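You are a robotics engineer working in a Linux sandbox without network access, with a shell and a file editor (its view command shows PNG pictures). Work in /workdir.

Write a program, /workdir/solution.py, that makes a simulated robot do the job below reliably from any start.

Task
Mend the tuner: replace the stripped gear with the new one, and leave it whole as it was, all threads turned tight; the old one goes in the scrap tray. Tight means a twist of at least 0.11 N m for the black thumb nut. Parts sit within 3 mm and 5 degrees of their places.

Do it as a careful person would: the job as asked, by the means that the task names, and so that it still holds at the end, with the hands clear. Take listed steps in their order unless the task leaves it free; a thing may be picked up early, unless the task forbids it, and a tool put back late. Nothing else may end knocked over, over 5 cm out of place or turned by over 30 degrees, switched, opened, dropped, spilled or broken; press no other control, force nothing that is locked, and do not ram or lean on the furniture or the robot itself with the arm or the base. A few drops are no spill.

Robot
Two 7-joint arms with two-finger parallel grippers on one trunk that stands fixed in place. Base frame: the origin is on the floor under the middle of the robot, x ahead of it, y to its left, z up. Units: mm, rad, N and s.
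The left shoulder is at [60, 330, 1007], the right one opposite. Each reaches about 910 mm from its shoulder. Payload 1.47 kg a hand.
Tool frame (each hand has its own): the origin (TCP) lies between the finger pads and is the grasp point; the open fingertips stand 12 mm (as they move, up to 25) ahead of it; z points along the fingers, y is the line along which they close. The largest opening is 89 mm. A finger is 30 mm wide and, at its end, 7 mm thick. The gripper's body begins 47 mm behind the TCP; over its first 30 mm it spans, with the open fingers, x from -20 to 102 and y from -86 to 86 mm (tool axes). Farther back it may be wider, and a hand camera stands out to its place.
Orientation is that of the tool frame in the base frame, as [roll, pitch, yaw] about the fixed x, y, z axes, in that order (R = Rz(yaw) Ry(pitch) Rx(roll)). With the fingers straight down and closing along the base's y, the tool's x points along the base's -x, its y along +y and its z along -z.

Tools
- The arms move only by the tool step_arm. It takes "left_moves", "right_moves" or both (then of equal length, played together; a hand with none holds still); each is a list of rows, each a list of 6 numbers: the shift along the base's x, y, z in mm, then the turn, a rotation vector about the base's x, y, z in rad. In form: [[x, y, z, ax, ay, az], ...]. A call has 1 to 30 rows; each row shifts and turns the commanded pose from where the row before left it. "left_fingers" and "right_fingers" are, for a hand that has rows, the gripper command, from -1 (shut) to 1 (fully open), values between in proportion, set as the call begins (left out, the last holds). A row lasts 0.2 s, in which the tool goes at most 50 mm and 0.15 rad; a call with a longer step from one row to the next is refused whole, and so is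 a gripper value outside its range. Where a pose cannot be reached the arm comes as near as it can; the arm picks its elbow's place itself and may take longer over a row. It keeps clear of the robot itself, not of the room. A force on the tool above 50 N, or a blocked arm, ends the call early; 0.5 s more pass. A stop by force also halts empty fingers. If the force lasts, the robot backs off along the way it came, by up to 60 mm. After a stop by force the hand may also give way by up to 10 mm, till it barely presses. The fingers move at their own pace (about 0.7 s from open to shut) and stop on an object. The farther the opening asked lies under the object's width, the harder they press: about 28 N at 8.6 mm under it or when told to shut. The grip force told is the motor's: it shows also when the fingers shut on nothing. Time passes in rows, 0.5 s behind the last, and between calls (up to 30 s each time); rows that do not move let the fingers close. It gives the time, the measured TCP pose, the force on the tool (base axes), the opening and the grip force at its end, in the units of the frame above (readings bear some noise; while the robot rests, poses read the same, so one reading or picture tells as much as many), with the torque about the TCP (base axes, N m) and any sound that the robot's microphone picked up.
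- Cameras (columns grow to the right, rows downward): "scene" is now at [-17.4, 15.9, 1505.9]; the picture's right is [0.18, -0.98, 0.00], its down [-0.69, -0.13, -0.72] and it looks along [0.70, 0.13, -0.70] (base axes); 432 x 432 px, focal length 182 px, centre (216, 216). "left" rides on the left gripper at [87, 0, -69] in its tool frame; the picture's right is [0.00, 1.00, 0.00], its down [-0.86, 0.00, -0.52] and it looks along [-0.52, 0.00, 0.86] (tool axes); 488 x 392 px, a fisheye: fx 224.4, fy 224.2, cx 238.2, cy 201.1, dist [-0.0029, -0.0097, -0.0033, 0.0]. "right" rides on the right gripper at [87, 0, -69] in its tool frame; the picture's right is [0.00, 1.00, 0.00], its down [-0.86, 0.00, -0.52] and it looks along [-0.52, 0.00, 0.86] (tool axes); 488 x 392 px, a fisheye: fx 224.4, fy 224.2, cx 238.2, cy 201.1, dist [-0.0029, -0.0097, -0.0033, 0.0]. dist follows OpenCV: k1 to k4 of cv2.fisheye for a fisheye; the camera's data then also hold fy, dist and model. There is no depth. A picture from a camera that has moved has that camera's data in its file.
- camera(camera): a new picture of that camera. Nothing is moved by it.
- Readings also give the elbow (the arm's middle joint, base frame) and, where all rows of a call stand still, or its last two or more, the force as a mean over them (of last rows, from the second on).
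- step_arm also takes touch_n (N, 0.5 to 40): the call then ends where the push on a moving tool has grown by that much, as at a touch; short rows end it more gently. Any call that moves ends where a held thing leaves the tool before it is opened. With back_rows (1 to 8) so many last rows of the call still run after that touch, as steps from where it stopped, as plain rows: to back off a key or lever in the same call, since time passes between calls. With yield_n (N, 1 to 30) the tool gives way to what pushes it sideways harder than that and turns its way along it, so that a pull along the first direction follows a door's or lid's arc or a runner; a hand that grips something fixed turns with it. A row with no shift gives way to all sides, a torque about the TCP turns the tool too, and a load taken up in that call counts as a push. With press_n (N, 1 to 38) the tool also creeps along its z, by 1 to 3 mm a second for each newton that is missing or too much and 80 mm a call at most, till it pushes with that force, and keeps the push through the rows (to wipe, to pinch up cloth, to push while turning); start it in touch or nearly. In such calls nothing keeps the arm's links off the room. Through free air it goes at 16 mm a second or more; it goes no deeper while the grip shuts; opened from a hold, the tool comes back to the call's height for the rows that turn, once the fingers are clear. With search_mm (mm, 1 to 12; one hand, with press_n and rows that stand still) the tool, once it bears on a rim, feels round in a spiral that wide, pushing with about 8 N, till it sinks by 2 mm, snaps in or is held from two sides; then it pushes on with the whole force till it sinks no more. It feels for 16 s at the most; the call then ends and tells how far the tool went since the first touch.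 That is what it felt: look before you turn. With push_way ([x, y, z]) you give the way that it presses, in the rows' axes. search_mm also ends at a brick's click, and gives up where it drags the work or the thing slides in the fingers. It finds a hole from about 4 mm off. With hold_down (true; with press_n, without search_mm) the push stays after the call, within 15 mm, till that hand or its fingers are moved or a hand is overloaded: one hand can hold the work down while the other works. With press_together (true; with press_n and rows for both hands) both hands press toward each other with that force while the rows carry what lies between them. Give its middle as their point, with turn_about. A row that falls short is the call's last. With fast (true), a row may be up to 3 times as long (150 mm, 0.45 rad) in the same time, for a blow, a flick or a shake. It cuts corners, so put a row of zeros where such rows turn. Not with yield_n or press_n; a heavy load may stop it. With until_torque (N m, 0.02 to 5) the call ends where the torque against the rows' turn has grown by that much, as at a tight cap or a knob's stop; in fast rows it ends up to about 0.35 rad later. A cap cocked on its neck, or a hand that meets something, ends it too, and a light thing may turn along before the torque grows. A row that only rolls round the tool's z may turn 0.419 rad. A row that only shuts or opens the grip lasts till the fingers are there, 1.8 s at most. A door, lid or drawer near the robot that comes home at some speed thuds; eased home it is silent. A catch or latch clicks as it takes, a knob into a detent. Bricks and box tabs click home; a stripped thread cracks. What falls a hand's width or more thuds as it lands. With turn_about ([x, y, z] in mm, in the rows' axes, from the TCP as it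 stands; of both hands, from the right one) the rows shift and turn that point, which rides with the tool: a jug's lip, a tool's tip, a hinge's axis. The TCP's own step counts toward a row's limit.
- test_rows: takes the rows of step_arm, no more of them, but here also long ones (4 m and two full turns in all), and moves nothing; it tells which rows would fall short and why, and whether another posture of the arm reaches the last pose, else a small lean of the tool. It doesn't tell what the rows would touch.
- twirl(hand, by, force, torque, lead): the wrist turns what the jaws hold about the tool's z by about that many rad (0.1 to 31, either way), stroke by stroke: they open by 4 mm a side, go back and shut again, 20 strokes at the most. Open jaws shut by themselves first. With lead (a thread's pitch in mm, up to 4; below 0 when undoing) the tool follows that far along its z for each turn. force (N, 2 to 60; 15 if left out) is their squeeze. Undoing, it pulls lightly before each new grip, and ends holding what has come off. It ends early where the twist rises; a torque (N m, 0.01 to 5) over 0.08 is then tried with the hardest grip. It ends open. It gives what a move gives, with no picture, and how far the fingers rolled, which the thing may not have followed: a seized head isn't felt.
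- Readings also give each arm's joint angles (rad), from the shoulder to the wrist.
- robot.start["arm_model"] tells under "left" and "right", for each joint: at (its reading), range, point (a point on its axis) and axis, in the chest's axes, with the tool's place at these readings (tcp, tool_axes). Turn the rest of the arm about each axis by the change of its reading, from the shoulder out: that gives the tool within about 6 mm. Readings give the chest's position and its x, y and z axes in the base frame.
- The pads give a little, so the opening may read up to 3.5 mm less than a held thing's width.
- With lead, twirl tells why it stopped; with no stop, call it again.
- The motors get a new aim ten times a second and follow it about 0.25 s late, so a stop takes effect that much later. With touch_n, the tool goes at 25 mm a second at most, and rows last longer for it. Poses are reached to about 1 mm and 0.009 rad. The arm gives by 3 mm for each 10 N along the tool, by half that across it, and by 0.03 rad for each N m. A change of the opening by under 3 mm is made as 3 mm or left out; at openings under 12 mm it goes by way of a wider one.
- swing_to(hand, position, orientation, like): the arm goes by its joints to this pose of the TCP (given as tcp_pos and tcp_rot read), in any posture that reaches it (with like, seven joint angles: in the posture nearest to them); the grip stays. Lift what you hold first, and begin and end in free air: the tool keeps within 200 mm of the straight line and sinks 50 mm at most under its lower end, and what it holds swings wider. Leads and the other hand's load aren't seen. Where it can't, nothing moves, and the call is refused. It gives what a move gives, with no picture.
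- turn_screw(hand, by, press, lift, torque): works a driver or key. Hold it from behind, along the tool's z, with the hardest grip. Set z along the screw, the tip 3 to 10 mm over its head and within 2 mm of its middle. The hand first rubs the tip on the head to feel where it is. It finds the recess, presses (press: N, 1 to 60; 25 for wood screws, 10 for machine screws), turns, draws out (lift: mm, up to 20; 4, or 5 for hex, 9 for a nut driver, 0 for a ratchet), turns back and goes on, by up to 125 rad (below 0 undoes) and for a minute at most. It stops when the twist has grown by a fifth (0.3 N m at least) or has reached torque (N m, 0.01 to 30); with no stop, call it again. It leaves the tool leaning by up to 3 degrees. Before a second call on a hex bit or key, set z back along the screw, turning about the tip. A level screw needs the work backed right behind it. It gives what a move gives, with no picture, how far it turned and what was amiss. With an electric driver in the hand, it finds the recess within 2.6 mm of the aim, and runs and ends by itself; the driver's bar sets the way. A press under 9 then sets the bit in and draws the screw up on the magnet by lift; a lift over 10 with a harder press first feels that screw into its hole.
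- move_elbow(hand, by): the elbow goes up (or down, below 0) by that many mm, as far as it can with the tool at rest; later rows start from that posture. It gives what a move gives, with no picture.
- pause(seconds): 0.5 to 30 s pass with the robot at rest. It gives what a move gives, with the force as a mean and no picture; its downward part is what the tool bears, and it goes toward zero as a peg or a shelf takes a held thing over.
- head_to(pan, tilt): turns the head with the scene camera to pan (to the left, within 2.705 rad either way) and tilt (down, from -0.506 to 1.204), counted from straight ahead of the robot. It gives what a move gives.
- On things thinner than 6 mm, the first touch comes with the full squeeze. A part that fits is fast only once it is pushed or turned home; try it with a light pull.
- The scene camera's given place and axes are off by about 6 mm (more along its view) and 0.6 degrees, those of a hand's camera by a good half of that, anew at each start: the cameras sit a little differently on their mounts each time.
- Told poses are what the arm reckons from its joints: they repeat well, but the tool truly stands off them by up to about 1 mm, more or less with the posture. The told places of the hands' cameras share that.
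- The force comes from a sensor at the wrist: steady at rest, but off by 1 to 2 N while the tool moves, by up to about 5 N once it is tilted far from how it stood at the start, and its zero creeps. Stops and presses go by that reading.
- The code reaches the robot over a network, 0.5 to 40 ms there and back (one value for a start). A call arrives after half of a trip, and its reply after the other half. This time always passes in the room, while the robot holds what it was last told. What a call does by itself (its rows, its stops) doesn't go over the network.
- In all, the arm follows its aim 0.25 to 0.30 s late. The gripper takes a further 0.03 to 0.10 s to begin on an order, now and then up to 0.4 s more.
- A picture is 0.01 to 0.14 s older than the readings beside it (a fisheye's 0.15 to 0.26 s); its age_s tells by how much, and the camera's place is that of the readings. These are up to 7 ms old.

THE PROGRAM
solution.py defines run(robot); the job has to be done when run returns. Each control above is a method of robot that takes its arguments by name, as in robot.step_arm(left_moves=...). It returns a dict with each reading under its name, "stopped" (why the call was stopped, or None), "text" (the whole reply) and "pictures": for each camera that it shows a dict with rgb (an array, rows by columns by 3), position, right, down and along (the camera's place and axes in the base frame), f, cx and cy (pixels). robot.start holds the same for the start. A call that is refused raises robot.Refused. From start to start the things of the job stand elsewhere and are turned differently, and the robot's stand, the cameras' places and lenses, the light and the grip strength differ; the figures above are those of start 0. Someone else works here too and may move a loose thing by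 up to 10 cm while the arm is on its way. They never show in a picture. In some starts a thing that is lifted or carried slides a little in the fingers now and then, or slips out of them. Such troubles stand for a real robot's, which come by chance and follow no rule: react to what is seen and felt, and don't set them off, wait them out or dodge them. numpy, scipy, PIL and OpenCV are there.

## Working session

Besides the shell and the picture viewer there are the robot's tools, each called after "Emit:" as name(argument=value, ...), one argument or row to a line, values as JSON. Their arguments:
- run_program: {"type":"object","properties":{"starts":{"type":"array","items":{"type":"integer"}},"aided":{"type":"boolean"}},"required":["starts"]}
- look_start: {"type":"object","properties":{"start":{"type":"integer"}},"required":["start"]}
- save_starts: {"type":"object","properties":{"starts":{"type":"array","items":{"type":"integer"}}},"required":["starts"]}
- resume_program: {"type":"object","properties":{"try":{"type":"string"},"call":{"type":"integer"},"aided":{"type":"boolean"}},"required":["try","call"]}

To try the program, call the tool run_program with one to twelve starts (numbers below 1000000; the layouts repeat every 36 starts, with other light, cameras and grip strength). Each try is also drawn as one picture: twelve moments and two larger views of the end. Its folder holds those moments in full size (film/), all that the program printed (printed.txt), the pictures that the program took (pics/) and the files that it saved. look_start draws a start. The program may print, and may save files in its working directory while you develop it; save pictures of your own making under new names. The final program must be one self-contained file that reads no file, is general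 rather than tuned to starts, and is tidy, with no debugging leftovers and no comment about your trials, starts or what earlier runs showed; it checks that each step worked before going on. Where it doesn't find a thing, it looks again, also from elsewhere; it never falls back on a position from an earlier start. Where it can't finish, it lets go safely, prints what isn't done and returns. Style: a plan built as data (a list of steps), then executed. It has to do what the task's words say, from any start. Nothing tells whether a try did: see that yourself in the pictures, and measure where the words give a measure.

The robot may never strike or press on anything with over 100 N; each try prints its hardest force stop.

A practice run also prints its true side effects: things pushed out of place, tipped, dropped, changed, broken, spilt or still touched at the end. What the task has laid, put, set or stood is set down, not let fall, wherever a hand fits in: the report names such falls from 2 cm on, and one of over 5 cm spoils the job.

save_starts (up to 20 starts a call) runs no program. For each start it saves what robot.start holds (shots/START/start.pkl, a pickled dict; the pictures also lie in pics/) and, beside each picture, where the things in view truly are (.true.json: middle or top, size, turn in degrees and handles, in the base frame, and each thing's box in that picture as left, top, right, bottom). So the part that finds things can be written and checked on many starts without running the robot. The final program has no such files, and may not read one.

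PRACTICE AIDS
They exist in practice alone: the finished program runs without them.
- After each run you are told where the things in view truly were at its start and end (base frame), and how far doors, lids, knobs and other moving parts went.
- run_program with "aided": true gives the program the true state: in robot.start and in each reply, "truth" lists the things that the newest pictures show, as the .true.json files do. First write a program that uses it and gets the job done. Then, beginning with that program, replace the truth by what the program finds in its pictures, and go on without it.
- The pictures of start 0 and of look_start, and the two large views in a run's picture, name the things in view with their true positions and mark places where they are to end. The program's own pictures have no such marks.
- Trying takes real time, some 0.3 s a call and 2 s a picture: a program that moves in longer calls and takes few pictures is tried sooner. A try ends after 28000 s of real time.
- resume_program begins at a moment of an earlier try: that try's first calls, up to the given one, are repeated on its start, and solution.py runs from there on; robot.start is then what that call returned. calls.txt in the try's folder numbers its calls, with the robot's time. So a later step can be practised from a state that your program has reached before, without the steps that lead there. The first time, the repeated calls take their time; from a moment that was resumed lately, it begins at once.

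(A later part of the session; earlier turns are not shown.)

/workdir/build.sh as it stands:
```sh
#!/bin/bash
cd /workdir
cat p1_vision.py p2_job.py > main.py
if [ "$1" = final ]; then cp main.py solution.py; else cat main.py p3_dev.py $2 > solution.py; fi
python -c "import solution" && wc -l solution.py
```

Emit:
run_program(
  starts=[116,118,21,114,1,43],
  aided=true,
)

```text
start 116: the program ran to its end; ended at 933 s after 497 calls; force stops 0; side effects: none; picture: runs/049_start116/film.png
truly, at the start (base frame, mm): new gear middle [720.0, -92.0, 865.0], turned -125.0 degrees; black thumb nut middle [636.0, -42.0, 914.0], turned -135.0 degrees; stripped gear middle [636.0, -42.0, 905.0], turned -135.0 degrees; scrap tray inside top [521.0, -187.0, 864.0], turned 56.0 degrees; scrap tray middle [521.0, -187.0, 871.0], turned 56.0 degrees; open gear tuner middle [612.0, -30.0, 893.0], turned -135.0 degrees; maple chip middle [601.0, -332.0, 864.0], turned -158.0 degrees; drill switch middle [752.0, -271.0, 1249.0], turned to -12.0 degrees (shut -12.0, open 12.0)
truly, at the end (base frame, mm): stripped gear middle [522.0, -188.0, 869.0], turned -163.0 degrees; scrap tray inside top [521.0, -187.0, 864.0], turned 56.0 degrees; scrap tray middle [521.0, -187.0, 871.0], turned 56.0 degrees; open gear tuner middle [612.0, -30.0, 893.0], turned -136.0 degrees; maple chip middle [601.0, -332.0, 864.0], turned -158.0 degrees; drill switch middle [752.0, -271.0, 1249.0], turned to -12.0 degrees (shut -12.0, open 12.0); drill chuck middle [792.0, -311.0, 1137.0], turned to 0.0 degrees (shut 0.0, open 360.0); drill feed lever middle [740.0, -373.0, 1306.0], turned to -0.0 degrees (shut 0.0, open 100.0)
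truly, parts that move: drill switch turns from -12 (shut) to 12 (open) degrees: -12 at the start, -12 to -12 on the way, -12 at the end; drill chuck turns from 0 (shut) to 360 (open) degrees: 0 at the start, 0 to 0 on the way, 0 at the end; drill feed lever turns from 0 (shut) to 100 (open) degrees: -0 at the start, -0 to -0 on the way, -0 at the end; drill quill slides from 0 (shut) to 60 (open) mm: -0 at the start, -0 to -0 on the way, -0 at the end; beige wood slides from 0 (shut) to 15 (open) mm: 0 at the start, 0 to 0 on the way, 0 at the end; beige wood slides from 0 (shut) to 4 (open) mm: 0 at the start, 0 to 0 on the way, 0 at the end
seat the new gear: the new gear lay upside down, so it was turned over
screw the thumb nut on tight: the nut's thread did not catch
The tuner is mended.
t=933 real=873

start 118: the program ran to its end; ended at 839 s after 463 calls; force stops 0; side effects: none; picture: runs/049_start118/film.png
truly, at the start (base frame, mm): new gear middle [527.0, 28.0, 865.0], turned 173.0 degrees; black thumb nut middle [636.0, 28.0, 914.0], turned -135.0 degrees; stripped gear middle [636.0, 28.0, 905.0], turned -135.0 degrees; scrap tray inside top [739.0, 152.0, 864.0], turned -116.0 degrees; open gear tuner middle [612.0, 40.0, 893.0], turned -135.0 degrees; drill feed lever middle [740.0, -303.0, 1306.0], turned to -0.0 degrees (shut 0.0, open 100.0); maple chip middle [601.0, -262.0, 864.0], turned -158.0 degrees; drill chuck middle [792.0, -240.0, 1137.0], turned to 0.0 degrees (shut 0.0, open 360.0)
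truly, at the end (base frame, mm): new gear middle [636.0, 28.0, 905.0], turned -136.0 degrees; black thumb nut middle [637.0, 28.0, 914.0], turned -32.0 degrees; scrap tray inside top [739.0, 152.0, 864.0], turned -116.0 degrees; open gear tuner middle [613.0, 40.0, 893.0], turned -136.0 degrees; maple chip middle [601.0, -262.0, 864.0], turned -158.0 degrees
truly, parts that move: drill feed lever turns from 0 (shut) to 100 (open) degrees: -0 at the start, -0 to -0 on the way, -0 at the end; drill chuck turns from 0 (shut) to 360 (open) degrees: 0 at the start, 0 to 0 on the way, 0 at the end; drill switch turns from -12 (shut) to 12 (open) degrees: -12 at the start, -12 to -12 on the way, -12 at the end; drill quill slides from 0 (shut) to 60 (open) mm: -0 at the start, -0 to -0 on the way, -0 at the end; beige wood slides from 0 (shut) to 15 (open) mm: 0 at the start, 0 to 0 on the way, 0 at the end; beige wood slides from 0 (shut) to 4 (open) mm: 0 at the start, 0 to 0 on the way, 0 at the end
seat the new gear: the new gear lay upside down, so it was turned over
screw the thumb nut on tight: the nut's thread did not catch
The tuner is mended.
t=839 real=796

start 21: the program ran to its end; ended at 2874 s after 1584 calls; force stops 0; side effects: tn nut on the floor; picture: runs/049_start21/film.png
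truly, at the start (base frame, mm): new gear middle [451.0, -61.0, 865.0], turned -72.0 degrees; black thumb nut middle [636.0, 28.0, 914.0], turned -135.0 degrees; stripped gear middle [636.0, 28.0, 905.0], turned -135.0 degrees; scrap tray inside top [558.0, -107.0, 864.0], turned 177.0 degrees; open gear tuner middle [612.0, 40.0, 893.0], turned -135.0 degrees; drill switch middle [752.0, -201.0, 1249.0], turned to -12.0 degrees (shut -12.0, open 12.0); scrap tray middle [558.0, -107.0, 871.0], turned 177.0 degrees
truly, at the end (base frame, mm): new gear middle [636.0, 28.0, 905.0], turned -134.0 degrees; stripped gear middle [558.0, -107.0, 869.0], turned 139.0 degrees; scrap tray inside top [558.0, -107.0, 864.0], turned 177.0 degrees; open gear tuner middle [612.0, 40.0, 893.0], turned -135.0 degrees; maple chip middle [601.0, -262.0, 864.0], turned -158.0 degrees
truly, parts that move: drill switch turns from -12 (shut) to 12 (open) degrees: -12 at the start, -12 to -12 on the way, -12 at the end; drill feed lever turns from 0 (shut) to 100 (open) degrees: -0 at the start, -0 to -0 on the way, -0 at the end; drill chuck turns from 0 (shut) to 360 (open) degrees: 0 at the start, 0 to 0 on the way, 0 at the end; drill quill slides from 0 (shut) to 60 (open) mm: -0 at the start, -0 to -0 on the way, -0 at the end; beige wood slides from 0 (shut) to 15 (open) mm: 0 at the start, 0 to 0 on the way, 0 at the end; beige wood slides from 0 (shut) to 4 (open) mm: 0 at the start, 0 to 0 on the way, 0 at the end; beige wood slides from 0 (shut) to 12 (open) mm: 0 at the start, 0 to 0 on the way, 0 at the end
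SABOTAGE gear: the new gear has moved
SABOTAGE gear: the part slipped out of the fingers
SABOTAGE gear: the part slipped out of the fingers
seat the new gear: the new gear lay upside down, so it was turned over
screw the thumb nut on tight: the part slipped out of the fingers
screw the thumb nut on tight: the thumb nut is nowhere to be seen
screw the thumb nut on tight: the thumb nut is nowhere to be seen
screw the thumb nut on tight: the thumb nut is nowhere to be seen
screw the thumb nut on tight: the fingers met something beside the thumb nut
screw the thumb nut on tight: the thumb nut is nowhere to be seen
screw the thumb nut on tight: the fingers missed the thumb nut
screw the thumb nut on tight: the thumb nut is nowhere to be seen
screw the thumb nut on tight: the thumb nut is nowhere to be seen
screw the thumb nut on tight: the thumb nut is nowhere to be seen
screw the thumb nut on tight: the thumb nut is nowhere to be seen
screw the thumb nut on tight: the fingers met something beside the thumb nut
screw the thumb nut on tight: the thumb nut is nowhere to be seen
screw the thumb nut on tight: the thumb nut is nowhere to be seen
screw the thumb nut on tight: the thumb nut is nowhere to be seen
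screw the thumb nut on tight: the fingers met something beside the thumb nut
screw the thumb nut on tight: the fingers met something beside the thumb nut
screw the thumb nut on tight: the thumb nut is nowhere to be seen
screw the thumb nut on tight: the thumb nut is nowhere to be seen
screw the thumb nut on tight: the fingers met something beside the thumb nut
Not done: screw the thumb nut on tight; take the hands away
t=2874 real=2828

start 114: the program ran to its end; ended at 903 s after 488 calls; force stops 0; side effects: none; picture: runs/049_start114/film.png
truly, at the start (base frame, mm): new gear middle [622.0, -17.0, 865.0], turned 145.0 degrees; black thumb nut middle [495.0, -42.0, 914.0], turned -135.0 degrees; stripped gear middle [495.0, -42.0, 905.0], turned -135.0 degrees; scrap tray inside top [373.0, -134.0, 864.0], turned 86.0 degrees; open gear tuner middle [471.0, -30.0, 893.0], turned -135.0 degrees; drill quill middle [651.0, -311.0, 1210.0], slid to -0.0 (shut 0.0, open 60.0); drill chuck middle [651.0, -311.0, 1137.0], turned to 0.0 degrees (shut 0.0, open 360.0); drill feed lever middle [599.0, -373.0, 1306.0], turned to -0.0 degrees (shut 0.0, open 100.0); scrap tray middle [373.0, -134.0, 871.0], turned 86.0 degrees; maple chip middle [460.0, -332.0, 864.0], turned -158.0 degrees; walnut chip middle [636.0, -120.0, 865.0], turned -146.0 degrees; maple chip middle [697.0, -46.0, 865.0], turned -116.0 degrees
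truly, at the end (base frame, mm): new gear middle [495.0, -43.0, 905.0], turned 134.0 degrees; black thumb nut middle [495.0, -43.0, 914.0], turned -135.0 degrees; stripped gear middle [374.0, -135.0, 869.0], turned -148.0 degrees; scrap tray inside top [373.0, -134.0, 864.0], turned 86.0 degrees; scrap tray middle [373.0, -134.0, 871.0], turned 86.0 degrees; drill switch middle [611.0, -271.0, 1249.0], turned to -12.0 degrees (shut -12.0, open 12.0); drill chuck middle [651.0, -311.0, 1137.0], turned to 0.0 degrees (shut 0.0, open 360.0); open gear tuner middle [471.0, -30.0, 893.0], turned -136.0 degrees; drill quill middle [651.0, -311.0, 1210.0], slid to -0.0 (shut 0.0, open 60.0); maple chip middle [460.0, -332.0, 864.0], turned -158.0 degrees; drill feed lever middle [599.0, -373.0, 1306.0], turned to -0.0 degrees (shut 0.0, open 100.0); walnut chip middle [636.0, -120.0, 865.0], turned -146.0 degrees; maple heel block middle [707.0, -99.0, 875.0], turned -135.0 degrees
truly, parts that move: drill quill slides from 0 (shut) to 60 (open) mm: -0 at the start, -0 to -0 on the way, -0 at the end; drill chuck turns from 0 (shut) to 360 (open) degrees: 0 at the start, 0 to 0 on the way, 0 at the end; drill feed lever turns from 0 (shut) to 100 (open) degrees: -0 at the start, -0 to -0 on the way, -0 at the end; drill switch turns from -12 (shut) to 12 (open) degrees: -12 at the start, -12 to -12 on the way, -12 at the end; beige wood slides from 0 (shut) to 15 (open) mm: 0 at the start, 0 to 0 on the way, 0 at the end; beige wood slides from 0 (shut) to 4 (open) mm: 0 at the start, 0 to 0 on the way, 0 at the end; beige wood slides from 0 (shut) to 12 (open) mm: 0 at the start, 0 to 0 on the way, 0 at the end
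seat the new gear: the new gear lay upside down, so it was turned over
screw the thumb nut on tight: the part slipped out of the fingers
screw the thumb nut on tight: the part slipped out of the fingers
screw the thumb nut on tight: the thumb nut slid in the fingers
The tuner is mended.
t=903 real=851

start 1: the program ran to its end; ended at 991 s after 552 calls; force stops 0; side effects: none; picture: runs/049_start1/film.png
truly, at the start (base frame, mm): new gear middle [566.0, -227.0, 865.0], turned 173.0 degrees; black thumb nut middle [566.0, -42.0, 914.0], turned -135.0 degrees; stripped gear middle [566.0, -42.0, 905.0], turned -135.0 degrees; scrap tray inside top [686.0, 102.0, 864.0], turned -134.0 degrees; open gear tuner middle [541.0, -30.0, 893.0], turned -135.0 degrees; maple chip middle [530.0, -332.0, 864.0], turned -158.0 degrees; drill chuck middle [721.0, -311.0, 1137.0], turned to 0.0 degrees (shut 0.0, open 360.0); drill quill middle [721.0, -311.0, 1210.0], slid to -0.0 (shut 0.0, open 60.0); drill feed lever middle [670.0, -373.0, 1306.0], turned to -0.0 degrees (shut 0.0, open 100.0); scrap tray middle [686.0, 102.0, 871.0], turned -134.0 degrees
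truly, at the end (base frame, mm): new gear middle [565.0, -42.0, 905.0], turned -135.0 degrees; black thumb nut middle [565.0, -42.0, 914.0], turned 118.0 degrees; stripped gear middle [685.0, 101.0, 869.0], turned 138.0 degrees; scrap tray inside top [681.0, 108.0, 864.0], turned -134.0 degrees; drill switch middle [682.0, -271.0, 1249.0], turned to -12.0 degrees (shut -12.0, open 12.0); open gear tuner middle [541.0, -30.0, 893.0], turned -136.0 degrees; maple chip middle [530.0, -332.0, 864.0], turned -158.0 degrees; drill chuck middle [721.0, -311.0, 1137.0], turned to 0.0 degrees (shut 0.0, open 360.0); drill quill middle [721.0, -311.0, 1210.0], slid to -0.0 (shut 0.0, open 60.0); drill feed lever middle [670.0, -373.0, 1306.0], turned to -0.0 degrees (shut 0.0, open 100.0); walnut chip middle [707.0, -120.0, 865.0], turned -146.0 degrees
truly, parts that move: drill chuck turns from 0 (shut) to 360 (open) degrees: 0 at the start, 0 to 0 on the way, 0 at the end; drill quill slides from 0 (shut) to 60 (open) mm: -0 at the start, -0 to -0 on the way, -0 at the end; drill feed lever turns from 0 (shut) to 100 (open) degrees: -0 at the start, -0 to -0 on the way, -0 at the end; drill switch turns from -12 (shut) to 12 (open) degrees: -12 at the start, -12 to -12 on the way, -12 at the end; beige wood slides from 0 (shut) to 15 (open) mm: 0 at the start, 0 to 0 on the way, 0 at the end; beige wood slides from 0 (shut) to 4 (open) mm: 0 at the start, 0 to 0 on the way, 0 at the end
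put the stripped gear in the scrap tray: the part slipped out of the fingers
SABOTAGE gear: the part slipped out of the fingers
seat the new gear: the part slipped out of the fingers
seat the new gear: the part slipped out of the fingers
seat the new gear: the new gear lay upside down, so it was turned over
screw the thumb nut on tight: the nut's thread did not catch
The tuner is mended.
t=990 real=941

start 43: the program ran to its end; ended at 1097 s after 589 calls; force stops 0; side effects: none; picture: runs/049_start43/film.png
truly, at the start (base frame, mm): new gear middle [501.0, -57.0, 865.0], turned -103.0 degrees; stripped gear middle [636.0, 28.0, 905.0], turned -135.0 degrees; scrap tray inside top [734.0, 160.0, 864.0], turned -156.0 degrees; maple chip middle [601.0, -262.0, 864.0], turned -158.0 degrees; drill switch middle [752.0, -201.0, 1249.0], turned to -12.0 degrees (shut -12.0, open 12.0); open gear tuner middle [612.0, 40.0, 893.0], turned -135.0 degrees; drill feed lever middle [740.0, -303.0, 1306.0], turned to -0.0 degrees (shut 0.0, open 100.0); drill chuck middle [792.0, -240.0, 1137.0], turned to 0.0 degrees (shut 0.0, open 360.0); drill quill middle [792.0, -240.0, 1210.0], slid to -0.0 (shut 0.0, open 60.0)
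truly, at the end (base frame, mm): new gear middle [636.0, 28.0, 905.0], turned -47.0 degrees; black thumb nut middle [637.0, 28.0, 914.0], turned -178.0 degrees; stripped gear middle [734.0, 159.0, 869.0], turned 167.0 degrees; scrap tray inside top [734.0, 160.0, 864.0], turned -156.0 degrees; open gear tuner middle [613.0, 41.0, 893.0], turned -136.0 degrees; maple chip middle [601.0, -262.0, 864.0], turned -158.0 degrees
truly, parts that move: drill switch turns from -12 (shut) to 12 (open) degrees: -12 at the start, -12 to -12 on the way, -12 at the end; drill feed lever turns from 0 (shut) to 100 (open) degrees: -0 at the start, -0 to -0 on the way, -0 at the end; drill chuck turns from 0 (shut) to 360 (open) degrees: 0 at the start, 0 to 0 on the way, 0 at the end; drill quill slides from 0 (shut) to 60 (open) mm: -0 at the start, -0 to -0 on the way, -0 at the end; beige wood slides from 0 (shut) to 15 (open) mm: 0 at the start, 0 to 0 on the way, 0 at the end; beige wood slides from 0 (shut) to 4 (open) mm: 0 at the start, 0 to 0 on the way, 0 at the end
SABOTAGE nut: SABOTAGE not flipped yet
SABOTAGE nut: SABOTAGE not flipped yet
seat the new gear: the new gear lay upside down, so it was turned over
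screw the thumb nut on tight: the nut's thread did not catch
The tuner is mended.
t=1097 real=987
```

```bash
cd /workdir && python dig.py runs/049_start21 "==== screw the thumb" | cut -c1-200 | head -16; echo; grep -h "left the tool" runs/04[0-9]_start*/log.txt | grep -v DROP | wc -l; cat > slipstat.py <<'EOF'
import glob,re,ast,numpy as np
n=np.array([-1,1])/2**.5; rows=[]
for d in sorted(glob.glob('runs/0[2-9]*_start*')):
    try: L=open(d+'/log.txt').read().split('\n')
    except: continue
    stud=None; part=None
    for i,l in enumerate(L):
        m=re.search(r'match_plate -> \(\[\s*([-\d.]+)\s+([-\d.]+)',l)
        if m: stud=np.array([float(m[1]),float(m[2])])
        if '====' in l and 'hand clear' not in l: part='nut' if 'nut' in l else 'old' if 'stripped' in l else 'new'
        if 'left the tool' in l and 'DROP' not in l and stud is not None:
            m=re.search(r'\(\[([-\d.]+), ([-\d.]+), ([-\d.]+)\]',l)
            if not m: continue
            p=np.array([float(x) for x in m.groups()]); land=None
            for l2 in L[i+1:i+60]:
                if 'left the tool' in l2: break
                m=re.search(part+r': \(\[([-\d]+), ([-\d]+), ([-\d]+)\], ([-\d]+), (\d+)',l2)
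                if m: land=np.array([float(x) for x in m.groups()]); break
            where=next((x.split('@')[1].strip() for x in L[i:i+6] if 'TROUBLE' in x and '@' in x),'')
            if land is not None: rows.append((part,p[2]-860,np.linalg.norm(p[:2]-stud),np.linalg.norm(land[:2]-p[:2]),land[2],land[4],where,d[5:]))
print(len(rows))
for part in ('nut','old','new'):
    r=[x for x in rows if x[0]==part]; dist=np.array([x[3] for x in r]); print(part,len(r),'roll pct',np.percentile(dist,[50,75,90,100]).round(),'flipped',sum(x[5]>150 for x in r),'edge',sum(60<x[5]<120 for x in r),'floor',sum(x[4]<800 for x in r))
for x in rows:
    if x[3]>60: print(x[0],*np.round(x[1:6]),x[6][-50:],x[7])
import collections; print(collections.Counter('/'.join(x[6].split('/')[-5:-2]) for x in rows).most_common())
print('heights',np.percentile([x[1] for x in rows],[0,10,25,50,75,90,100]).round())
EOF
python slipstat.py
```

```text
 689.5 #380 ==== screw the thumb nut on tight
 693.2 find_part (v88, v89) thumb nut -> [605.02 116.62 864.7 ] yaw -3.4 fit 0.89]
 693.2 choose_grip thumb nut [605.02 116.62 864.7 ] yaw -3.4 fit 0.89] (v88, v89) -> (4.02, 0.00, 0.00, True)
 698.5 fit_flat (v90) thumb nut -> [604.85 117.03 864.7 ] yaw 0.0 fit 0.83]
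 701.8 #390 v91 take tcp [605.5 116.6 886.6] yaw 4.0 open 17.5 q [ 0.2 0.1 -0.0] HELD [-0.0 -0.5 22.6 ] tilt 180 twist -16.5
 701.8 fit_flat (v91) thumb nut -> [605.08 117.06 864.7 ] yaw -0.4 fit 0.73]
 701.8 seen_in_hand v91 21.90 -> ([ 0.09 -0.55 21.9 ], 0.00)
 703.5 #391 STOP the held thing left the tool; the commanded pose is now the measured one ([604.8, 117.2, 951.0], [0.1, 0.1, -0.3], [0.0, -0.01, -0.02])
 703.5 TROUBLE the part slipped out of the fingers @ start_nut/fetch/pick_up/take/rise/_mv2/move/<genexpr>/step
 704.5 #392 TEXT heard: thud, thud, thud
 704.5 #392 ==== screw the thumb nut on tight
 706.5 #393 TEXT heard: thud, thud
 706.5 #394 v92 look_down_at tcp [641.3 51.1 950.7] yaw 4.6 open 88.8 q [ 0.4 0.0 -0.0] {nut: ([692, 590, 4], 17, 180)}
 712.6 find_part (v94, v95) thumb nut -> [623.19 13.36 906.92] yaw 49.3 tilt 1.33 fit 0.43]
 712.6 find_part (v95, v94) thumb nut -> [623.12 13.49 906.77] yaw 49.5 tilt 1.33 fit 0.43]
 719.3 find_part (v96, v97) thumb nut -> [ 540.38 106.6 1011.85] yaw -31.0 tilt -1.47 fit 0.40]

25
44
nut 18 roll pct [ 21.  30.  57. 481.] flipped 6 edge 4 floor 1
old 7 roll pct [ 13.  54. 103. 170.] flipped 1 edge 0 floor 0
new 19 roll pct [13. 34. 54. 57.] flipped 9 edge 0 floor 0
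old 91.0 4.0 170.0 928.0 1.0 /take_from_stud/take/rise/_mv2/move/<genexpr>/step 036_start28
nut 90.0 105.0 105.0 919.0 0.0 n_over/set_down/travel/go/_mv2/move/<genexpr>/step 047_start113
nut 91.0 95.0 481.0 4.0 180.0 t/fetch/pick_up/take/rise/_mv2/move/<genexpr>/step 049_start21
[('go/_mv2/move', 21), ('rise/_mv2/move', 14), ('travel/go/move', 3), ('rise/go/move', 2), ('lower/_mv2/move', 2), ('_mv2/move/<genexpr>', 1), ('look_down_at/_mv2/move', 1)]
heights [ 36.  59.  89.  90.  91. 107. 128.]Traceback (most recent call last):
  File "/workdir/dig.py", line 19, in <module>
    if __name__=='__main__': digest(*sys.argv[1:])
                             ~~~~~~^^^^^^^^^^^^^^^
  File "/workdir/dig.py", line 18, in digest
    print(l[:220])
    ~~~~~^^^^^^^^^
BrokenPipeError: [Errno 32] Broken pipe
```

```bash
cd /workdir && grep -n "tray: (" runs/049_start1/log.txt | cut -c1-60,120-260 | head -5; n=$(grep -n "tray: (\[681" runs/049_start1/log.txt | head -1 | cut -d: -f1); sed -n "$((n-14)),$((n))p" runs/049_start1/log.txt | grep -v part_guesses | cut -c1-230; grep -h "leant\|hardest" runs/049_start*/log.txt | cut -d' ' -f4- | sed 's/^#[0-9]* //' | sort | uniq -c | sort -rn | head -5
```

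```text
2:   3.5 #3 v1 find_tuner/_look2 tcp [ 330.5  210.  1169.8] , 865], 173, 0), nut: ([566, -42, 914], -135, 0), old: ([566, -42, 905], -135, 0), tray: ([686, 102, 864], -134, None), tuner: ([541, -30, 89
96: 231.9 #133 v23 scrap_old_gear/_look2 tcp [686.9 103.  95 0.57 21.57] tilt 3 twist 18.3 {old: ([685, 101, 933], 143, 3), tray: ([681, 108, 864], -134, None)}
 207.9 #118 v19 measure_tuner/_look2 tcp [ 509.4 -101.   949.9] yaw -2.35 open 88.8 q [ 0.12  0.37 -0.06]  
 207.9 match_plate -> ([565.25 -43.02 860.1 ], -2.37, 0.33)
 216.0 feel_top  -> 43.24
 217.6 #123 v20 look_down_at/_look2 tcp [653.6  32.2 952.3] yaw -2.55 open 88.8 q [ 0.39  0.3  -0.22]  
 219.0 #125 v21 look_down_at/_look2 tcp [608.8  98.2 952.5] yaw -2.55 open 88.8 q [ 0.51  0.3  -0.24]  
 219.0 fit_flat (v20, v21) stripped gear [691.33 113.32 865.1 ] -> Pose[[691.48 111.59 865.1 ] yaw 57.3 tilt 0.00 fit 0.59]
 219.0 find_part (v20, v21) stripped gear [691.33 113.32 865.1 ] -> Pose[[691.61 111.53 867.74] yaw 57.5 tilt 0.00 fit 0.66]
 219.0 choose_grip  stripped gear Pose[[691.61 111.53 867.74] yaw 57.5 tilt 0.00 fit 0.66] (v20, v21) -> (-2.45, 0.35, -9.00, False)
 224.2 #128 v22 close_on/_look2 tcp [683.2 104.9 922. ] yaw -2.45 open 41.6 q [ 0.43  0.31 -0.26]  
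 224.2 fit_flat (v22) stripped gear [691.61 111.53 867.74] -> Pose[[691.34 111.88 867.74] yaw 58.2 tilt 0.00 fit 0.59]
 231.9 #133 v23 scrap_old_gear/_look2 tcp [686.9 103.  956.4] yaw -2.54 open 27.6 q [ 0.49  0.27 -0.25] HELD [-9.47  0.57 21.57] tilt 3 twist 18.3 {old: ([685, 101, 933], 143, 3), tray: ([681, 108, 864], -134, None)}
```

```bash
cd /workdir && ./build.sh final && cp solution.py final_v2.py && awk 'length > 130 {print FNR": "length}' solution.py; grep -n "open(\|_log\|truth\|pickle" solution.py
```

```text
1574 solution.py
```

Emit:
run_program(
  starts=[200,201,202,203,204,205,206,207,208,209,210,211],
)

```text
start 200: the program ran to its end; ended at 454 s after 256 calls; force stops 0; side effects: none; picture: runs/050_start200/film.png
truly, at the start (base frame, mm): new gear middle [640.0, -100.0, 865.0], turned 168.0 degrees; black thumb nut middle [636.0, 28.0, 914.0], turned -135.0 degrees; stripped gear middle [636.0, 28.0, 905.0], turned -135.0 degrees; scrap tray inside top [739.0, 144.0, 864.0], turned -154.0 degrees; open gear tuner middle [612.0, 40.0, 893.0], turned -135.0 degrees
truly, at the end (base frame, mm): new gear middle [637.0, 28.0, 905.0], turned 134.0 degrees; black thumb nut middle [637.0, 28.0, 914.0], turned -43.0 degrees; stripped gear middle [740.0, 143.0, 869.0], turned 165.0 degrees; scrap tray inside top [739.0, 144.0, 864.0], turned -154.0 degrees; open gear tuner middle [613.0, 40.0, 893.0], turned -136.0 degrees; maple chip middle [601.0, -262.0, 864.0], turned -158.0 degrees
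truly, parts that move: drill feed lever turns from 0 (shut) to 100 (open) degrees: -0 at the start, -0 to -0 on the way, -0 at the end; drill switch turns from -12 (shut) to 12 (open) degrees: -12 at the start, -12 to -12 on the way, -12 at the end; drill chuck turns from 0 (shut) to 360 (open) degrees: 0 at the start, 0 to 0 on the way, 0 at the end; drill quill slides from 0 (shut) to 60 (open) mm: -0 at the start, -0 to -0 on the way, -0 at the end; beige wood slides from 0 (shut) to 15 (open) mm: 0 at the start, 0 to 0 on the way, 0 at the end; beige wood slides from 0 (shut) to 4 (open) mm: 0 at the start, 0 to 0 on the way, 0 at the end
The tuner is mended.

start 201: the program ran to its end; ended at 417 s after 244 calls; force stops 0; side effects: none; picture: runs/050_start201/film.png
truly, at the start (base frame, mm): new gear middle [451.0, -61.0, 865.0], turned -72.0 degrees; black thumb nut middle [636.0, 28.0, 914.0], turned -135.0 degrees; stripped gear middle [636.0, 28.0, 905.0], turned -135.0 degrees; scrap tray inside top [558.0, -107.0, 864.0], turned 177.0 degrees; scrap tray middle [558.0, -107.0, 871.0], turned 177.0 degrees; open gear tuner middle [612.0, 40.0, 893.0], turned -135.0 degrees; maple chip middle [601.0, -262.0, 864.0], turned -158.0 degrees; drill switch middle [752.0, -201.0, 1249.0], turned to -12.0 degrees (shut -12.0, open 12.0); drill feed lever middle [740.0, -303.0, 1306.0], turned to -0.0 degrees (shut 0.0, open 100.0); drill chuck middle [792.0, -240.0, 1137.0], turned to 0.0 degrees (shut 0.0, open 360.0)
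truly, at the end (base frame, mm): new gear middle [637.0, 28.0, 905.0], turned -46.0 degrees; black thumb nut middle [637.0, 28.0, 914.0], turned -13.0 degrees; stripped gear middle [560.0, -108.0, 869.0], turned 132.0 degrees; scrap tray inside top [558.0, -107.0, 864.0], turned 177.0 degrees; open gear tuner middle [613.0, 41.0, 893.0], turned -136.0 degrees; maple chip middle [601.0, -262.0, 864.0], turned -158.0 degrees
truly, parts that move: drill switch turns from -12 (shut) to 12 (open) degrees: -12 at the start, -12 to -12 on the way, -12 at the end; drill feed lever turns from 0 (shut) to 100 (open) degrees: -0 at the start, -0 to -0 on the way, -0 at the end; drill chuck turns from 0 (shut) to 360 (open) degrees: 0 at the start, 0 to 0 on the way, 0 at the end; drill quill slides from 0 (shut) to 60 (open) mm: -0 at the start, -0 to -0 on the way, -0 at the end; beige wood slides from 0 (shut) to 15 (open) mm: 0 at the start, 0 to 0 on the way, 0 at the end; beige wood slides from 0 (shut) to 4 (open) mm: 0 at the start, 0 to 0 on the way, 0 at the end
The tuner is mended.

start 202: the program ran to its end; ended at 437 s after 248 calls; force stops 0; side effects: none; picture: runs/050_start202/film.png
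truly, at the start (base frame, mm): new gear middle [582.0, -149.0, 865.0], turned 118.0 degrees; black thumb nut middle [566.0, -42.0, 914.0], turned -135.0 degrees; stripped gear middle [566.0, -42.0, 905.0], turned -135.0 degrees; scrap tray inside top [643.0, 81.0, 864.0], turned -148.0 degrees; open gear tuner middle [541.0, -30.0, 893.0], turned -135.0 degrees; drill switch middle [682.0, -271.0, 1249.0], turned to -12.0 degrees (shut -12.0, open 12.0); scrap tray middle [643.0, 81.0, 871.0], turned -148.0 degrees; maple chip middle [530.0, -332.0, 864.0], turned -158.0 degrees; drill quill middle [721.0, -311.0, 1210.0], slid to -0.0 (shut 0.0, open 60.0); drill chuck middle [721.0, -311.0, 1137.0], turned to 0.0 degrees (shut 0.0, open 360.0)
truly, at the end (base frame, mm): new gear middle [566.0, -43.0, 905.0], turned 44.0 degrees; black thumb nut middle [566.0, -42.0, 914.0], turned 13.0 degrees; stripped gear middle [599.0, 101.0, 878.0], turned 177.0 degrees; scrap tray inside top [643.0, 81.0, 864.0], turned -148.0 degrees; drill switch middle [682.0, -271.0, 1249.0], turned to -12.0 degrees (shut -12.0, open 12.0); open gear tuner middle [542.0, -30.0, 893.0], turned -136.0 degrees; maple chip middle [530.0, -332.0, 864.0], turned -158.0 degrees; drill chuck middle [721.0, -311.0, 1137.0], turned to 0.0 degrees (shut 0.0, open 360.0); drill quill middle [721.0, -311.0, 1210.0], slid to -0.0 (shut 0.0, open 60.0); drill feed lever middle [670.0, -373.0, 1306.0], turned to -0.0 degrees (shut 0.0, open 100.0)
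truly, parts that move: drill switch turns from -12 (shut) to 12 (open) degrees: -12 at the start, -12 to -12 on the way, -12 at the end; drill quill slides from 0 (shut) to 60 (open) mm: -0 at the start, -0 to -0 on the way, -0 at the end; drill chuck turns from 0 (shut) to 360 (open) degrees: 0 at the start, 0 to 0 on the way, 0 at the end; drill feed lever turns from 0 (shut) to 100 (open) degrees: -0 at the start, -0 to -0 on the way, -0 at the end; beige wood slides from 0 (shut) to 15 (open) mm: 0 at the start, 0 to 0 on the way, 0 at the end; beige wood slides from 0 (shut) to 4 (open) mm: 0 at the start, 0 to 0 on the way, 0 at the end
put the stripped gear in the scrap tray: the part slipped out of the fingers
put the stripped gear in the scrap tray: the fingers met something beside the stripped gear
The tuner is mended.

start 203: the program ran to its end; ended at 505 s after 296 calls; force stops 0; side effects: none; picture: runs/050_start203/film.png
truly, at the start (base frame, mm): new gear middle [527.0, -220.0, 865.0], turned 148.0 degrees; black thumb nut middle [601.0, -78.0, 914.0], turned -135.0 degrees; stripped gear middle [601.0, -78.0, 905.0], turned -135.0 degrees; scrap tray inside top [716.0, 22.0, 864.0], turned -156.0 degrees; open gear tuner middle [577.0, -66.0, 893.0], turned -135.0 degrees; maple chip middle [566.0, -368.0, 864.0], turned -158.0 degrees; drill switch middle [717.0, -307.0, 1249.0], turned to -12.0 degrees (shut -12.0, open 12.0); drill chuck middle [757.0, -346.0, 1137.0], turned to 0.0 degrees (shut 0.0, open 360.0); scrap tray middle [716.0, 22.0, 871.0], turned -156.0 degrees
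truly, at the end (base frame, mm): new gear middle [601.0, -78.0, 905.0], turned -47.0 degrees; black thumb nut middle [601.0, -78.0, 914.0], turned -8.0 degrees; stripped gear middle [716.0, 22.0, 869.0], turned 149.0 degrees; scrap tray inside top [716.0, 22.0, 864.0], turned -156.0 degrees; maple chip middle [566.0, -368.0, 864.0], turned -158.0 degrees; open gear tuner middle [577.0, -65.0, 893.0], turned -136.0 degrees; drill feed lever middle [705.0, -409.0, 1306.0], turned to -0.0 degrees (shut 0.0, open 100.0); drill switch middle [717.0, -307.0, 1249.0], turned to -12.0 degrees (shut -12.0, open 12.0)
truly, parts that move: drill switch turns from -12 (shut) to 12 (open) degrees: -12 at the start, -12 to -12 on the way, -12 at the end; drill chuck turns from 0 (shut) to 360 (open) degrees: 0 at the start, 0 to 0 on the way, 0 at the end; drill feed lever turns from 0 (shut) to 100 (open) degrees: -0 at the start, -0 to -0 on the way, -0 at the end; drill quill slides from 0 (shut) to 60 (open) mm: -0 at the start, -0 to -0 on the way, -0 at the end; beige wood slides from 0 (shut) to 15 (open) mm: 0 at the start, 0 to 0 on the way, 0 at the end; beige wood slides from 0 (shut) to 4 (open) mm: 0 at the start, 0 to 0 on the way, 0 at the end; beige wood slides from 0 (shut) to 12 (open) mm: 0 at the start, 0 to 0 on the way, 0 at the end
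seat the new gear: the part slipped out of the fingers
seat the new gear: the new gear slid in the fingers
seat the new gear: the part slipped out of the fingers
The tuner is mended.

start 204: the program ran to its end; ended at 444 s after 263 calls; force stops 0; side effects: none; picture: runs/050_start204/film.png
truly, at the start (base frame, mm): new gear middle [419.0, 61.0, 865.0], turned -24.0 degrees; black thumb nut middle [530.0, 64.0, 914.0], turned -135.0 degrees; stripped gear middle [530.0, 64.0, 905.0], turned -135.0 degrees; scrap tray inside top [670.0, 145.0, 864.0], turned -141.0 degrees; drill feed lever middle [634.0, -267.0, 1306.0], turned to -0.0 degrees (shut 0.0, open 100.0); drill chuck middle [686.0, -205.0, 1137.0], turned to 0.0 degrees (shut 0.0, open 360.0); open gear tuner middle [506.0, 76.0, 893.0], turned -135.0 degrees; maple chip middle [495.0, -226.0, 864.0], turned -158.0 degrees
truly, at the end (base frame, mm): new gear middle [530.0, 64.0, 905.0], turned -47.0 degrees; black thumb nut middle [530.0, 64.0, 914.0], turned -7.0 degrees; scrap tray inside top [670.0, 145.0, 864.0], turned -141.0 degrees; open gear tuner middle [506.0, 77.0, 893.0], turned -136.0 degrees; maple chip middle [495.0, -226.0, 864.0], turned -158.0 degrees; drill feed lever middle [634.0, -267.0, 1306.0], turned to -0.0 degrees (shut 0.0, open 100.0); scrap tray middle [670.0, 145.0, 871.0], turned -141.0 degrees; drill switch middle [646.0, -165.0, 1249.0], turned to -12.0 degrees (shut -12.0, open 12.0); drill chuck middle [686.0, -205.0, 1137.0], turned to 0.0 degrees (shut 0.0, open 360.0); drill quill middle [686.0, -205.0, 1210.0], slid to -0.0 (shut 0.0, open 60.0)
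truly, parts that move: drill feed lever turns from 0 (shut) to 100 (open) degrees: -0 at the start, -0 to -0 on the way, -0 at the end; drill chuck turns from 0 (shut) to 360 (open) degrees: 0 at the start, 0 to 0 on the way, 0 at the end; drill switch turns from -12 (shut) to 12 (open) degrees: -12 at the start, -12 to -12 on the way, -12 at the end; drill quill slides from 0 (shut) to 60 (open) mm: -0 at the start, -0 to -0 on the way, -0 at the end; beige wood slides from 0 (shut) to 15 (open) mm: 0 at the start, 0 to 0 on the way, 0 at the end; beige wood slides from 0 (shut) to 4 (open) mm: 0 at the start, 0 to 0 on the way, 0 at the end; beige wood slides from 0 (shut) to 12 (open) mm: 0 at the start, 0 to 0 on the way, 0 at the end
put the stripped gear in the scrap tray: the part slipped out of the fingers
put the stripped gear in the scrap tray: the stripped gear has moved
The tuner is mended.

start 205: the program ran to its end; ended at 444 s after 250 calls; force stops 0; side effects: none; picture: runs/050_start205/film.png
truly, at the start (base frame, mm): new gear middle [600.0, -66.0, 865.0], turned 8.0 degrees; black thumb nut middle [636.0, 28.0, 914.0], turned -135.0 degrees; stripped gear middle [636.0, 28.0, 905.0], turned -135.0 degrees; scrap tray inside top [733.0, 109.0, 864.0], turned -148.0 degrees; open gear tuner middle [612.0, 40.0, 893.0], turned -135.0 degrees; maple chip middle [601.0, -262.0, 864.0], turned -158.0 degrees; drill feed lever middle [740.0, -303.0, 1306.0], turned to -0.0 degrees (shut 0.0, open 100.0)
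truly, at the end (base frame, mm): new gear middle [637.0, 28.0, 905.0], turned -136.0 degrees; black thumb nut middle [637.0, 28.0, 914.0], turned -3.0 degrees; stripped gear middle [733.0, 108.0, 869.0], turned 161.0 degrees; scrap tray inside top [733.0, 109.0, 864.0], turned -148.0 degrees; open gear tuner middle [613.0, 40.0, 893.0], turned -136.0 degrees; maple chip middle [601.0, -262.0, 864.0], turned -158.0 degrees
truly, parts that move: drill feed lever turns from 0 (shut) to 100 (open) degrees: -0 at the start, -0 to -0 on the way, -0 at the end; drill switch turns from -12 (shut) to 12 (open) degrees: -12 at the start, -12 to -12 on the way, -12 at the end; drill chuck turns from 0 (shut) to 360 (open) degrees: 0 at the start, 0 to 0 on the way, 0 at the end; drill quill slides from 0 (shut) to 60 (open) mm: -0 at the start, -0 to -0 on the way, -0 at the end; beige wood slides from 0 (shut) to 15 (open) mm: 0 at the start, 0 to 0 on the way, 0 at the end
seat the new gear: the new gear slid in the fingers
The tuner is mended.

start 206: the program ran to its end; ended at 442 s after 253 calls; force stops 0; side effects: none; picture: runs/050_start206/film.png
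truly, at the start (base frame, mm): new gear middle [651.0, -82.0, 865.0], turned 29.0 degrees; black thumb nut middle [601.0, 64.0, 914.0], turned -135.0 degrees; stripped gear middle [601.0, 64.0, 905.0], turned -135.0 degrees; scrap tray inside top [651.0, 183.0, 864.0], turned -134.0 degrees; open gear tuner middle [577.0, 76.0, 893.0], turned -135.0 degrees; maple chip middle [566.0, -226.0, 864.0], turned -158.0 degrees; drill feed lever middle [705.0, -267.0, 1306.0], turned to -0.0 degrees (shut 0.0, open 100.0); scrap tray middle [651.0, 183.0, 871.0], turned -134.0 degrees
truly, at the end (base frame, mm): new gear middle [601.0, 64.0, 905.0], turned 44.0 degrees; black thumb nut middle [601.0, 64.0, 914.0], turned 2.0 degrees; stripped gear middle [651.0, 184.0, 869.0], turned 167.0 degrees; scrap tray inside top [651.0, 183.0, 864.0], turned -134.0 degrees; open gear tuner middle [577.0, 76.0, 893.0], turned -136.0 degrees; scrap tray middle [651.0, 183.0, 871.0], turned -134.0 degrees; maple chip middle [566.0, -226.0, 864.0], turned -158.0 degrees
truly, parts that move: drill feed lever turns from 0 (shut) to 100 (open) degrees: -0 at the start, -0 to -0 on the way, -0 at the end; drill chuck turns from 0 (shut) to 360 (open) degrees: 0 at the start, 0 to 0 on the way, 0 at the end; drill quill slides from 0 (shut) to 60 (open) mm: -0 at the start, -0 to -0 on the way, -0 at the end; drill switch turns from -12 (shut) to 12 (open) degrees: -12 at the start, -12 to -12 on the way, -12 at the end; beige wood slides from 0 (shut) to 15 (open) mm: 0 at the start, 0 to 0 on the way, 0 at the end; beige wood slides from 0 (shut) to 4 (open) mm: 0 at the start, 0 to 0 on the way, 0 at the end
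The tuner is mended.

start 207: the program ran to its end; ended at 425 s after 242 calls; force stops 0; side effects: none; picture: runs/050_start207/film.png
truly, at the start (base frame, mm): new gear middle [379.0, 7.0, 865.0], turned -171.0 degrees; black thumb nut middle [495.0, 28.0, 914.0], turned -135.0 degrees; stripped gear middle [495.0, 28.0, 905.0], turned -135.0 degrees; scrap tray inside top [638.0, 113.0, 864.0], turned -134.0 degrees; drill switch middle [611.0, -201.0, 1249.0], turned to -12.0 degrees (shut -12.0, open 12.0); drill quill middle [651.0, -240.0, 1210.0], slid to -0.0 (shut 0.0, open 60.0); drill chuck middle [651.0, -240.0, 1137.0], turned to 0.0 degrees (shut 0.0, open 360.0); drill feed lever middle [599.0, -303.0, 1306.0], turned to -0.0 degrees (shut 0.0, open 100.0); open gear tuner middle [471.0, 40.0, 893.0], turned -135.0 degrees; maple chip middle [460.0, -262.0, 864.0], turned -158.0 degrees; walnut chip middle [636.0, -49.0, 865.0], turned -146.0 degrees
truly, at the end (base frame, mm): new gear middle [494.0, 29.0, 905.0], turned -136.0 degrees; black thumb nut middle [495.0, 29.0, 914.0], turned 20.0 degrees; stripped gear middle [638.0, 113.0, 869.0], turned 160.0 degrees; scrap tray inside top [638.0, 113.0, 864.0], turned -134.0 degrees; open gear tuner middle [471.0, 41.0, 893.0], turned -136.0 degrees; drill feed lever middle [599.0, -303.0, 1306.0], turned to -0.0 degrees (shut 0.0, open 100.0); maple chip middle [460.0, -262.0, 864.0], turned -158.0 degrees; drill switch middle [611.0, -201.0, 1249.0], turned to -12.0 degrees (shut -12.0, open 12.0); drill chuck middle [651.0, -240.0, 1137.0], turned to 0.0 degrees (shut 0.0, open 360.0); drill quill middle [651.0, -240.0, 1210.0], slid to -0.0 (shut 0.0, open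 60.0); scrap tray middle [638.0, 113.0, 871.0], turned -134.0 degrees
truly, parts that move: drill switch turns from -12 (shut) to 12 (open) degrees: -12 at the start, -12 to -12 on the way, -12 at the end; drill quill slides from 0 (shut) to 60 (open) mm: -0 at the start, -0 to -0 on the way, -0 at the end; drill chuck turns from 0 (shut) to 360 (open) degrees: 0 at the start, 0 to 0 on the way, 0 at the end; drill feed lever turns from 0 (shut) to 100 (open) degrees: -0 at the start, -0 to -0 on the way, -0 at the end; beige wood slides from 0 (shut) to 15 (open) mm: 0 at the start, 0 to 0 on the way, 0 at the end; beige wood slides from 0 (shut) to 4 (open) mm: 0 at the start, 0 to 0 on the way, 0 at the end
seat the new gear: the new gear has moved
The tuner is mended.

start 208: the program ran to its end; ended at 404 s after 230 calls; force stops 0; side effects: none; picture: runs/050_start208/film.png
truly, at the start (base frame, mm): new gear middle [370.0, 4.0, 865.0], turned 81.0 degrees; black thumb nut middle [495.0, 28.0, 914.0], turned -135.0 degrees; stripped gear middle [495.0, 28.0, 905.0], turned -135.0 degrees; scrap tray inside top [632.0, 135.0, 864.0], turned -124.0 degrees; drill switch middle [611.0, -201.0, 1249.0], turned to -12.0 degrees (shut -12.0, open 12.0); drill chuck middle [651.0, -240.0, 1137.0], turned to 0.0 degrees (shut 0.0, open 360.0); drill quill middle [651.0, -240.0, 1210.0], slid to -0.0 (shut 0.0, open 60.0); maple chip middle [460.0, -262.0, 864.0], turned -158.0 degrees; open gear tuner middle [471.0, 40.0, 893.0], turned -135.0 degrees; drill feed lever middle [599.0, -303.0, 1306.0], turned to -0.0 degrees (shut 0.0, open 100.0); walnut chip middle [636.0, -49.0, 865.0], turned -146.0 degrees; maple heel block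 middle [707.0, -28.0, 875.0], turned -135.0 degrees
truly, at the end (base frame, mm): new gear middle [495.0, 28.0, 905.0], turned 44.0 degrees; black thumb nut middle [495.0, 28.0, 914.0], turned -69.0 degrees; stripped gear middle [632.0, 133.0, 869.0], turned 161.0 degrees; scrap tray inside top [632.0, 135.0, 864.0], turned -124.0 degrees; open gear tuner middle [471.0, 40.0, 893.0], turned -136.0 degrees; drill feed lever middle [599.0, -303.0, 1306.0], turned to -0.0 degrees (shut 0.0, open 100.0); maple chip middle [460.0, -262.0, 864.0], turned -158.0 degrees; drill switch middle [611.0, -201.0, 1249.0], turned to -12.0 degrees (shut -12.0, open 12.0); drill chuck middle [651.0, -240.0, 1137.0], turned to 0.0 degrees (shut 0.0, open 360.0); scrap tray middle [632.0, 135.0, 871.0], turned -124.0 degrees; drill quill middle [651.0, -240.0, 1210.0], slid to -0.0 (shut 0.0, open 60.0)
truly, parts that move: drill switch turns from -12 (shut) to 12 (open) degrees: -12 at the start, -12 to -12 on the way, -12 at the end; drill chuck turns from 0 (shut) to 360 (open) degrees: 0 at the start, 0 to 0 on the way, 0 at the end; drill quill slides from 0 (shut) to 60 (open) mm: -0 at the start, -0 to -0 on the way, -0 at the end; drill feed lever turns from 0 (shut) to 100 (open) degrees: -0 at the start, -0 to -0 on the way, -0 at the end; beige wood slides from 0 (shut) to 15 (open) mm: 0 at the start, 0 to 0 on the way, 0 at the end; beige wood slides from 0 (shut) to 4 (open) mm: 0 at the start, 0 to 0 on the way, 0 at the end
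The tuner is mended.

start 209: the program ran to its end; ended at 887 s after 464 calls; force stops 0; side effects: none; picture: runs/050_start209/film.png
truly, at the start (base frame, mm): new gear middle [339.0, -91.0, 865.0], turned -127.0 degrees; black thumb nut middle [530.0, -7.0, 914.0], turned -135.0 degrees; stripped gear middle [530.0, -7.0, 905.0], turned -135.0 degrees; scrap tray inside top [660.0, 72.0, 864.0], turned -103.0 degrees; open gear tuner middle [506.0, 5.0, 893.0], turned -135.0 degrees; maple chip middle [495.0, -297.0, 864.0], turned -158.0 degrees; drill chuck middle [686.0, -276.0, 1137.0], turned to 0.0 degrees (shut 0.0, open 360.0); drill quill middle [686.0, -276.0, 1210.0], slid to -0.0 (shut 0.0, open 60.0); drill feed lever middle [634.0, -338.0, 1306.0], turned to -0.0 degrees (shut 0.0, open 100.0); walnut chip middle [672.0, -85.0, 865.0], turned -146.0 degrees; scrap tray middle [660.0, 72.0, 871.0], turned -103.0 degrees
truly, at the end (base frame, mm): new gear middle [530.0, -7.0, 905.0], turned 44.0 degrees; black thumb nut middle [530.0, -7.0, 914.0], turned 116.0 degrees; stripped gear middle [660.0, 72.0, 869.0], turned -147.0 degrees; scrap tray inside top [660.0, 72.0, 864.0], turned -103.0 degrees; drill switch middle [646.0, -236.0, 1249.0], turned to -12.0 degrees (shut -12.0, open 12.0); maple chip middle [495.0, -297.0, 864.0], turned -158.0 degrees; drill chuck middle [686.0, -276.0, 1137.0], turned to 0.0 degrees (shut 0.0, open 360.0); drill quill middle [686.0, -276.0, 1210.0], slid to -0.0 (shut 0.0, open 60.0); open gear tuner middle [506.0, 6.0, 893.0], turned -136.0 degrees; drill feed lever middle [634.0, -338.0, 1306.0], turned to -0.0 degrees (shut 0.0, open 100.0); walnut chip middle [672.0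, -85.0, 865.0], turned -146.0 degrees
truly, parts that move: drill chuck turns from 0 (shut) to 360 (open) degrees: 0 at the start, 0 to 0 on the way, 0 at the end; drill quill slides from 0 (shut) to 60 (open) mm: -0 at the start, -0 to -0 on the way, -0 at the end; drill feed lever turns from 0 (shut) to 100 (open) degrees: -0 at the start, -0 to -0 on the way, -0 at the end; drill switch turns from -12 (shut) to 12 (open) degrees: -12 at the start, -12 to -12 on the way, -12 at the end; beige wood slides from 0 (shut) to 15 (open) mm: 0 at the start, 0 to 0 on the way, 0 at the end; beige wood slides from 0 (shut) to 4 (open) mm: 0 at the start, 0 to 0 on the way, 0 at the end
take the thumb nut off and lay it aside: the part slipped out of the fingers
seat the new gear: the new gear is not on its seat
seat the new gear: the new gear lay upside down, so it was turned over
seat the new gear: the new gear lay upside down, so it was turned over
seat the new gear: the new gear is not on its seat
seat the new gear: the part slipped out of the fingers
The tuner is mended.

start 210: the program ran to its end; ended at 419 s after 230 calls; force stops 0; side effects: none; picture: runs/050_start210/film.png
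truly, at the start (base frame, mm): new gear middle [595.0, 13.0, 865.0], turned -71.0 degrees; black thumb nut middle [601.0, -78.0, 914.0], turned -135.0 degrees; stripped gear middle [601.0, -78.0, 905.0], turned -135.0 degrees; scrap tray inside top [542.0, -214.0, 864.0], turned -120.0 degrees; open gear tuner middle [577.0, -66.0, 893.0], turned -135.0 degrees; drill switch middle [717.0, -307.0, 1249.0], turned to -12.0 degrees (shut -12.0, open 12.0); scrap tray middle [542.0, -214.0, 871.0], turned -120.0 degrees
truly, at the end (base frame, mm): new gear middle [601.0, -77.0, 905.0], turned -137.0 degrees; black thumb nut middle [601.0, -77.0, 914.0], turned -16.0 degrees; stripped gear middle [542.0, -214.0, 869.0], turned -160.0 degrees; scrap tray inside top [542.0, -214.0, 864.0], turned -120.0 degrees; scrap tray middle [542.0, -214.0, 871.0], turned -120.0 degrees; open gear tuner middle [577.0, -65.0, 893.0], turned -136.0 degrees; maple chip middle [566.0, -368.0, 864.0], turned -158.0 degrees; drill switch middle [717.0, -307.0, 1249.0], turned to -12.0 degrees (shut -12.0, open 12.0); drill chuck middle [757.0, -346.0, 1137.0], turned to 0.0 degrees (shut 0.0, open 360.0); drill quill middle [757.0, -346.0, 1210.0], slid to -0.0 (shut 0.0, open 60.0); drill feed lever middle [705.0, -409.0, 1306.0], turned to -0.0 degrees (shut 0.0, open 100.0)
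truly, parts that move: drill switch turns from -12 (shut) to 12 (open) degrees: -12 at the start, -12 to -12 on the way, -12 at the end; drill chuck turns from 0 (shut) to 360 (open) degrees: 0 at the start, 0 to 0 on the way, 0 at the end; drill feed lever turns from 0 (shut) to 100 (open) degrees: -0 at the start, -0 to -0 on the way, -0 at the end; drill quill slides from 0 (shut) to 60 (open) mm: -0 at the start, -0 to -0 on the way, -0 at the end; beige wood slides from 0 (shut) to 15 (open) mm: 0 at the start, 0 to 0 on the way, 0 at the end; beige wood slides from 0 (shut) to 4 (open) mm: 0 at the start, 0 to 0 on the way, 0 at the end
The tuner is mended.

start 211: the program ran to its end; ended at 433 s after 246 calls; force stops 0; side effects: none; picture: runs/050_start211/film.png
truly, at the start (base frame, mm): new gear middle [752.0, 35.0, 865.0], turned 53.0 degrees; black thumb nut middle [636.0, 28.0, 914.0], turned -135.0 degrees; stripped gear middle [636.0, 28.0, 905.0], turned -135.0 degrees; scrap tray inside top [712.0, 152.0, 864.0], turned -138.0 degrees; open gear tuner middle [612.0, 40.0, 893.0], turned -135.0 degrees; maple chip middle [601.0, -262.0, 864.0], turned -158.0 degrees; drill chuck middle [792.0, -240.0, 1137.0], turned to 0.0 degrees (shut 0.0, open 360.0)
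truly, at the end (base frame, mm): new gear middle [636.0, 28.0, 905.0], turned 41.0 degrees; black thumb nut middle [636.0, 28.0, 914.0], turned -9.0 degrees; stripped gear middle [714.0, 151.0, 869.0], turned 164.0 degrees; scrap tray inside top [712.0, 152.0, 864.0], turned -138.0 degrees; open gear tuner middle [612.0, 41.0, 893.0], turned -136.0 degrees; maple chip middle [601.0, -262.0, 864.0], turned -158.0 degrees; scrap tray middle [712.0, 152.0, 871.0], turned -138.0 degrees
truly, parts that move: drill chuck turns from 0 (shut) to 360 (open) degrees: 0 at the start, 0 to 0 on the way, 0 at the end; drill switch turns from -12 (shut) to 12 (open) degrees: -12 at the start, -12 to -12 on the way, -12 at the end; drill feed lever turns from 0 (shut) to 100 (open) degrees: -0 at the start, -0 to -0 on the way, -0 at the end; drill quill slides from 0 (shut) to 60 (open) mm: -0 at the start, -0 to -0 on the way, -0 at the end; beige wood slides from 0 (shut) to 15 (open) mm: 0 at the start, 0 to 0 on the way, 0 at the end; beige wood slides from 0 (shut) to 4 (open) mm: 0 at the start, 0 to 0 on the way, 0 at the end
The tuner is mended.
```

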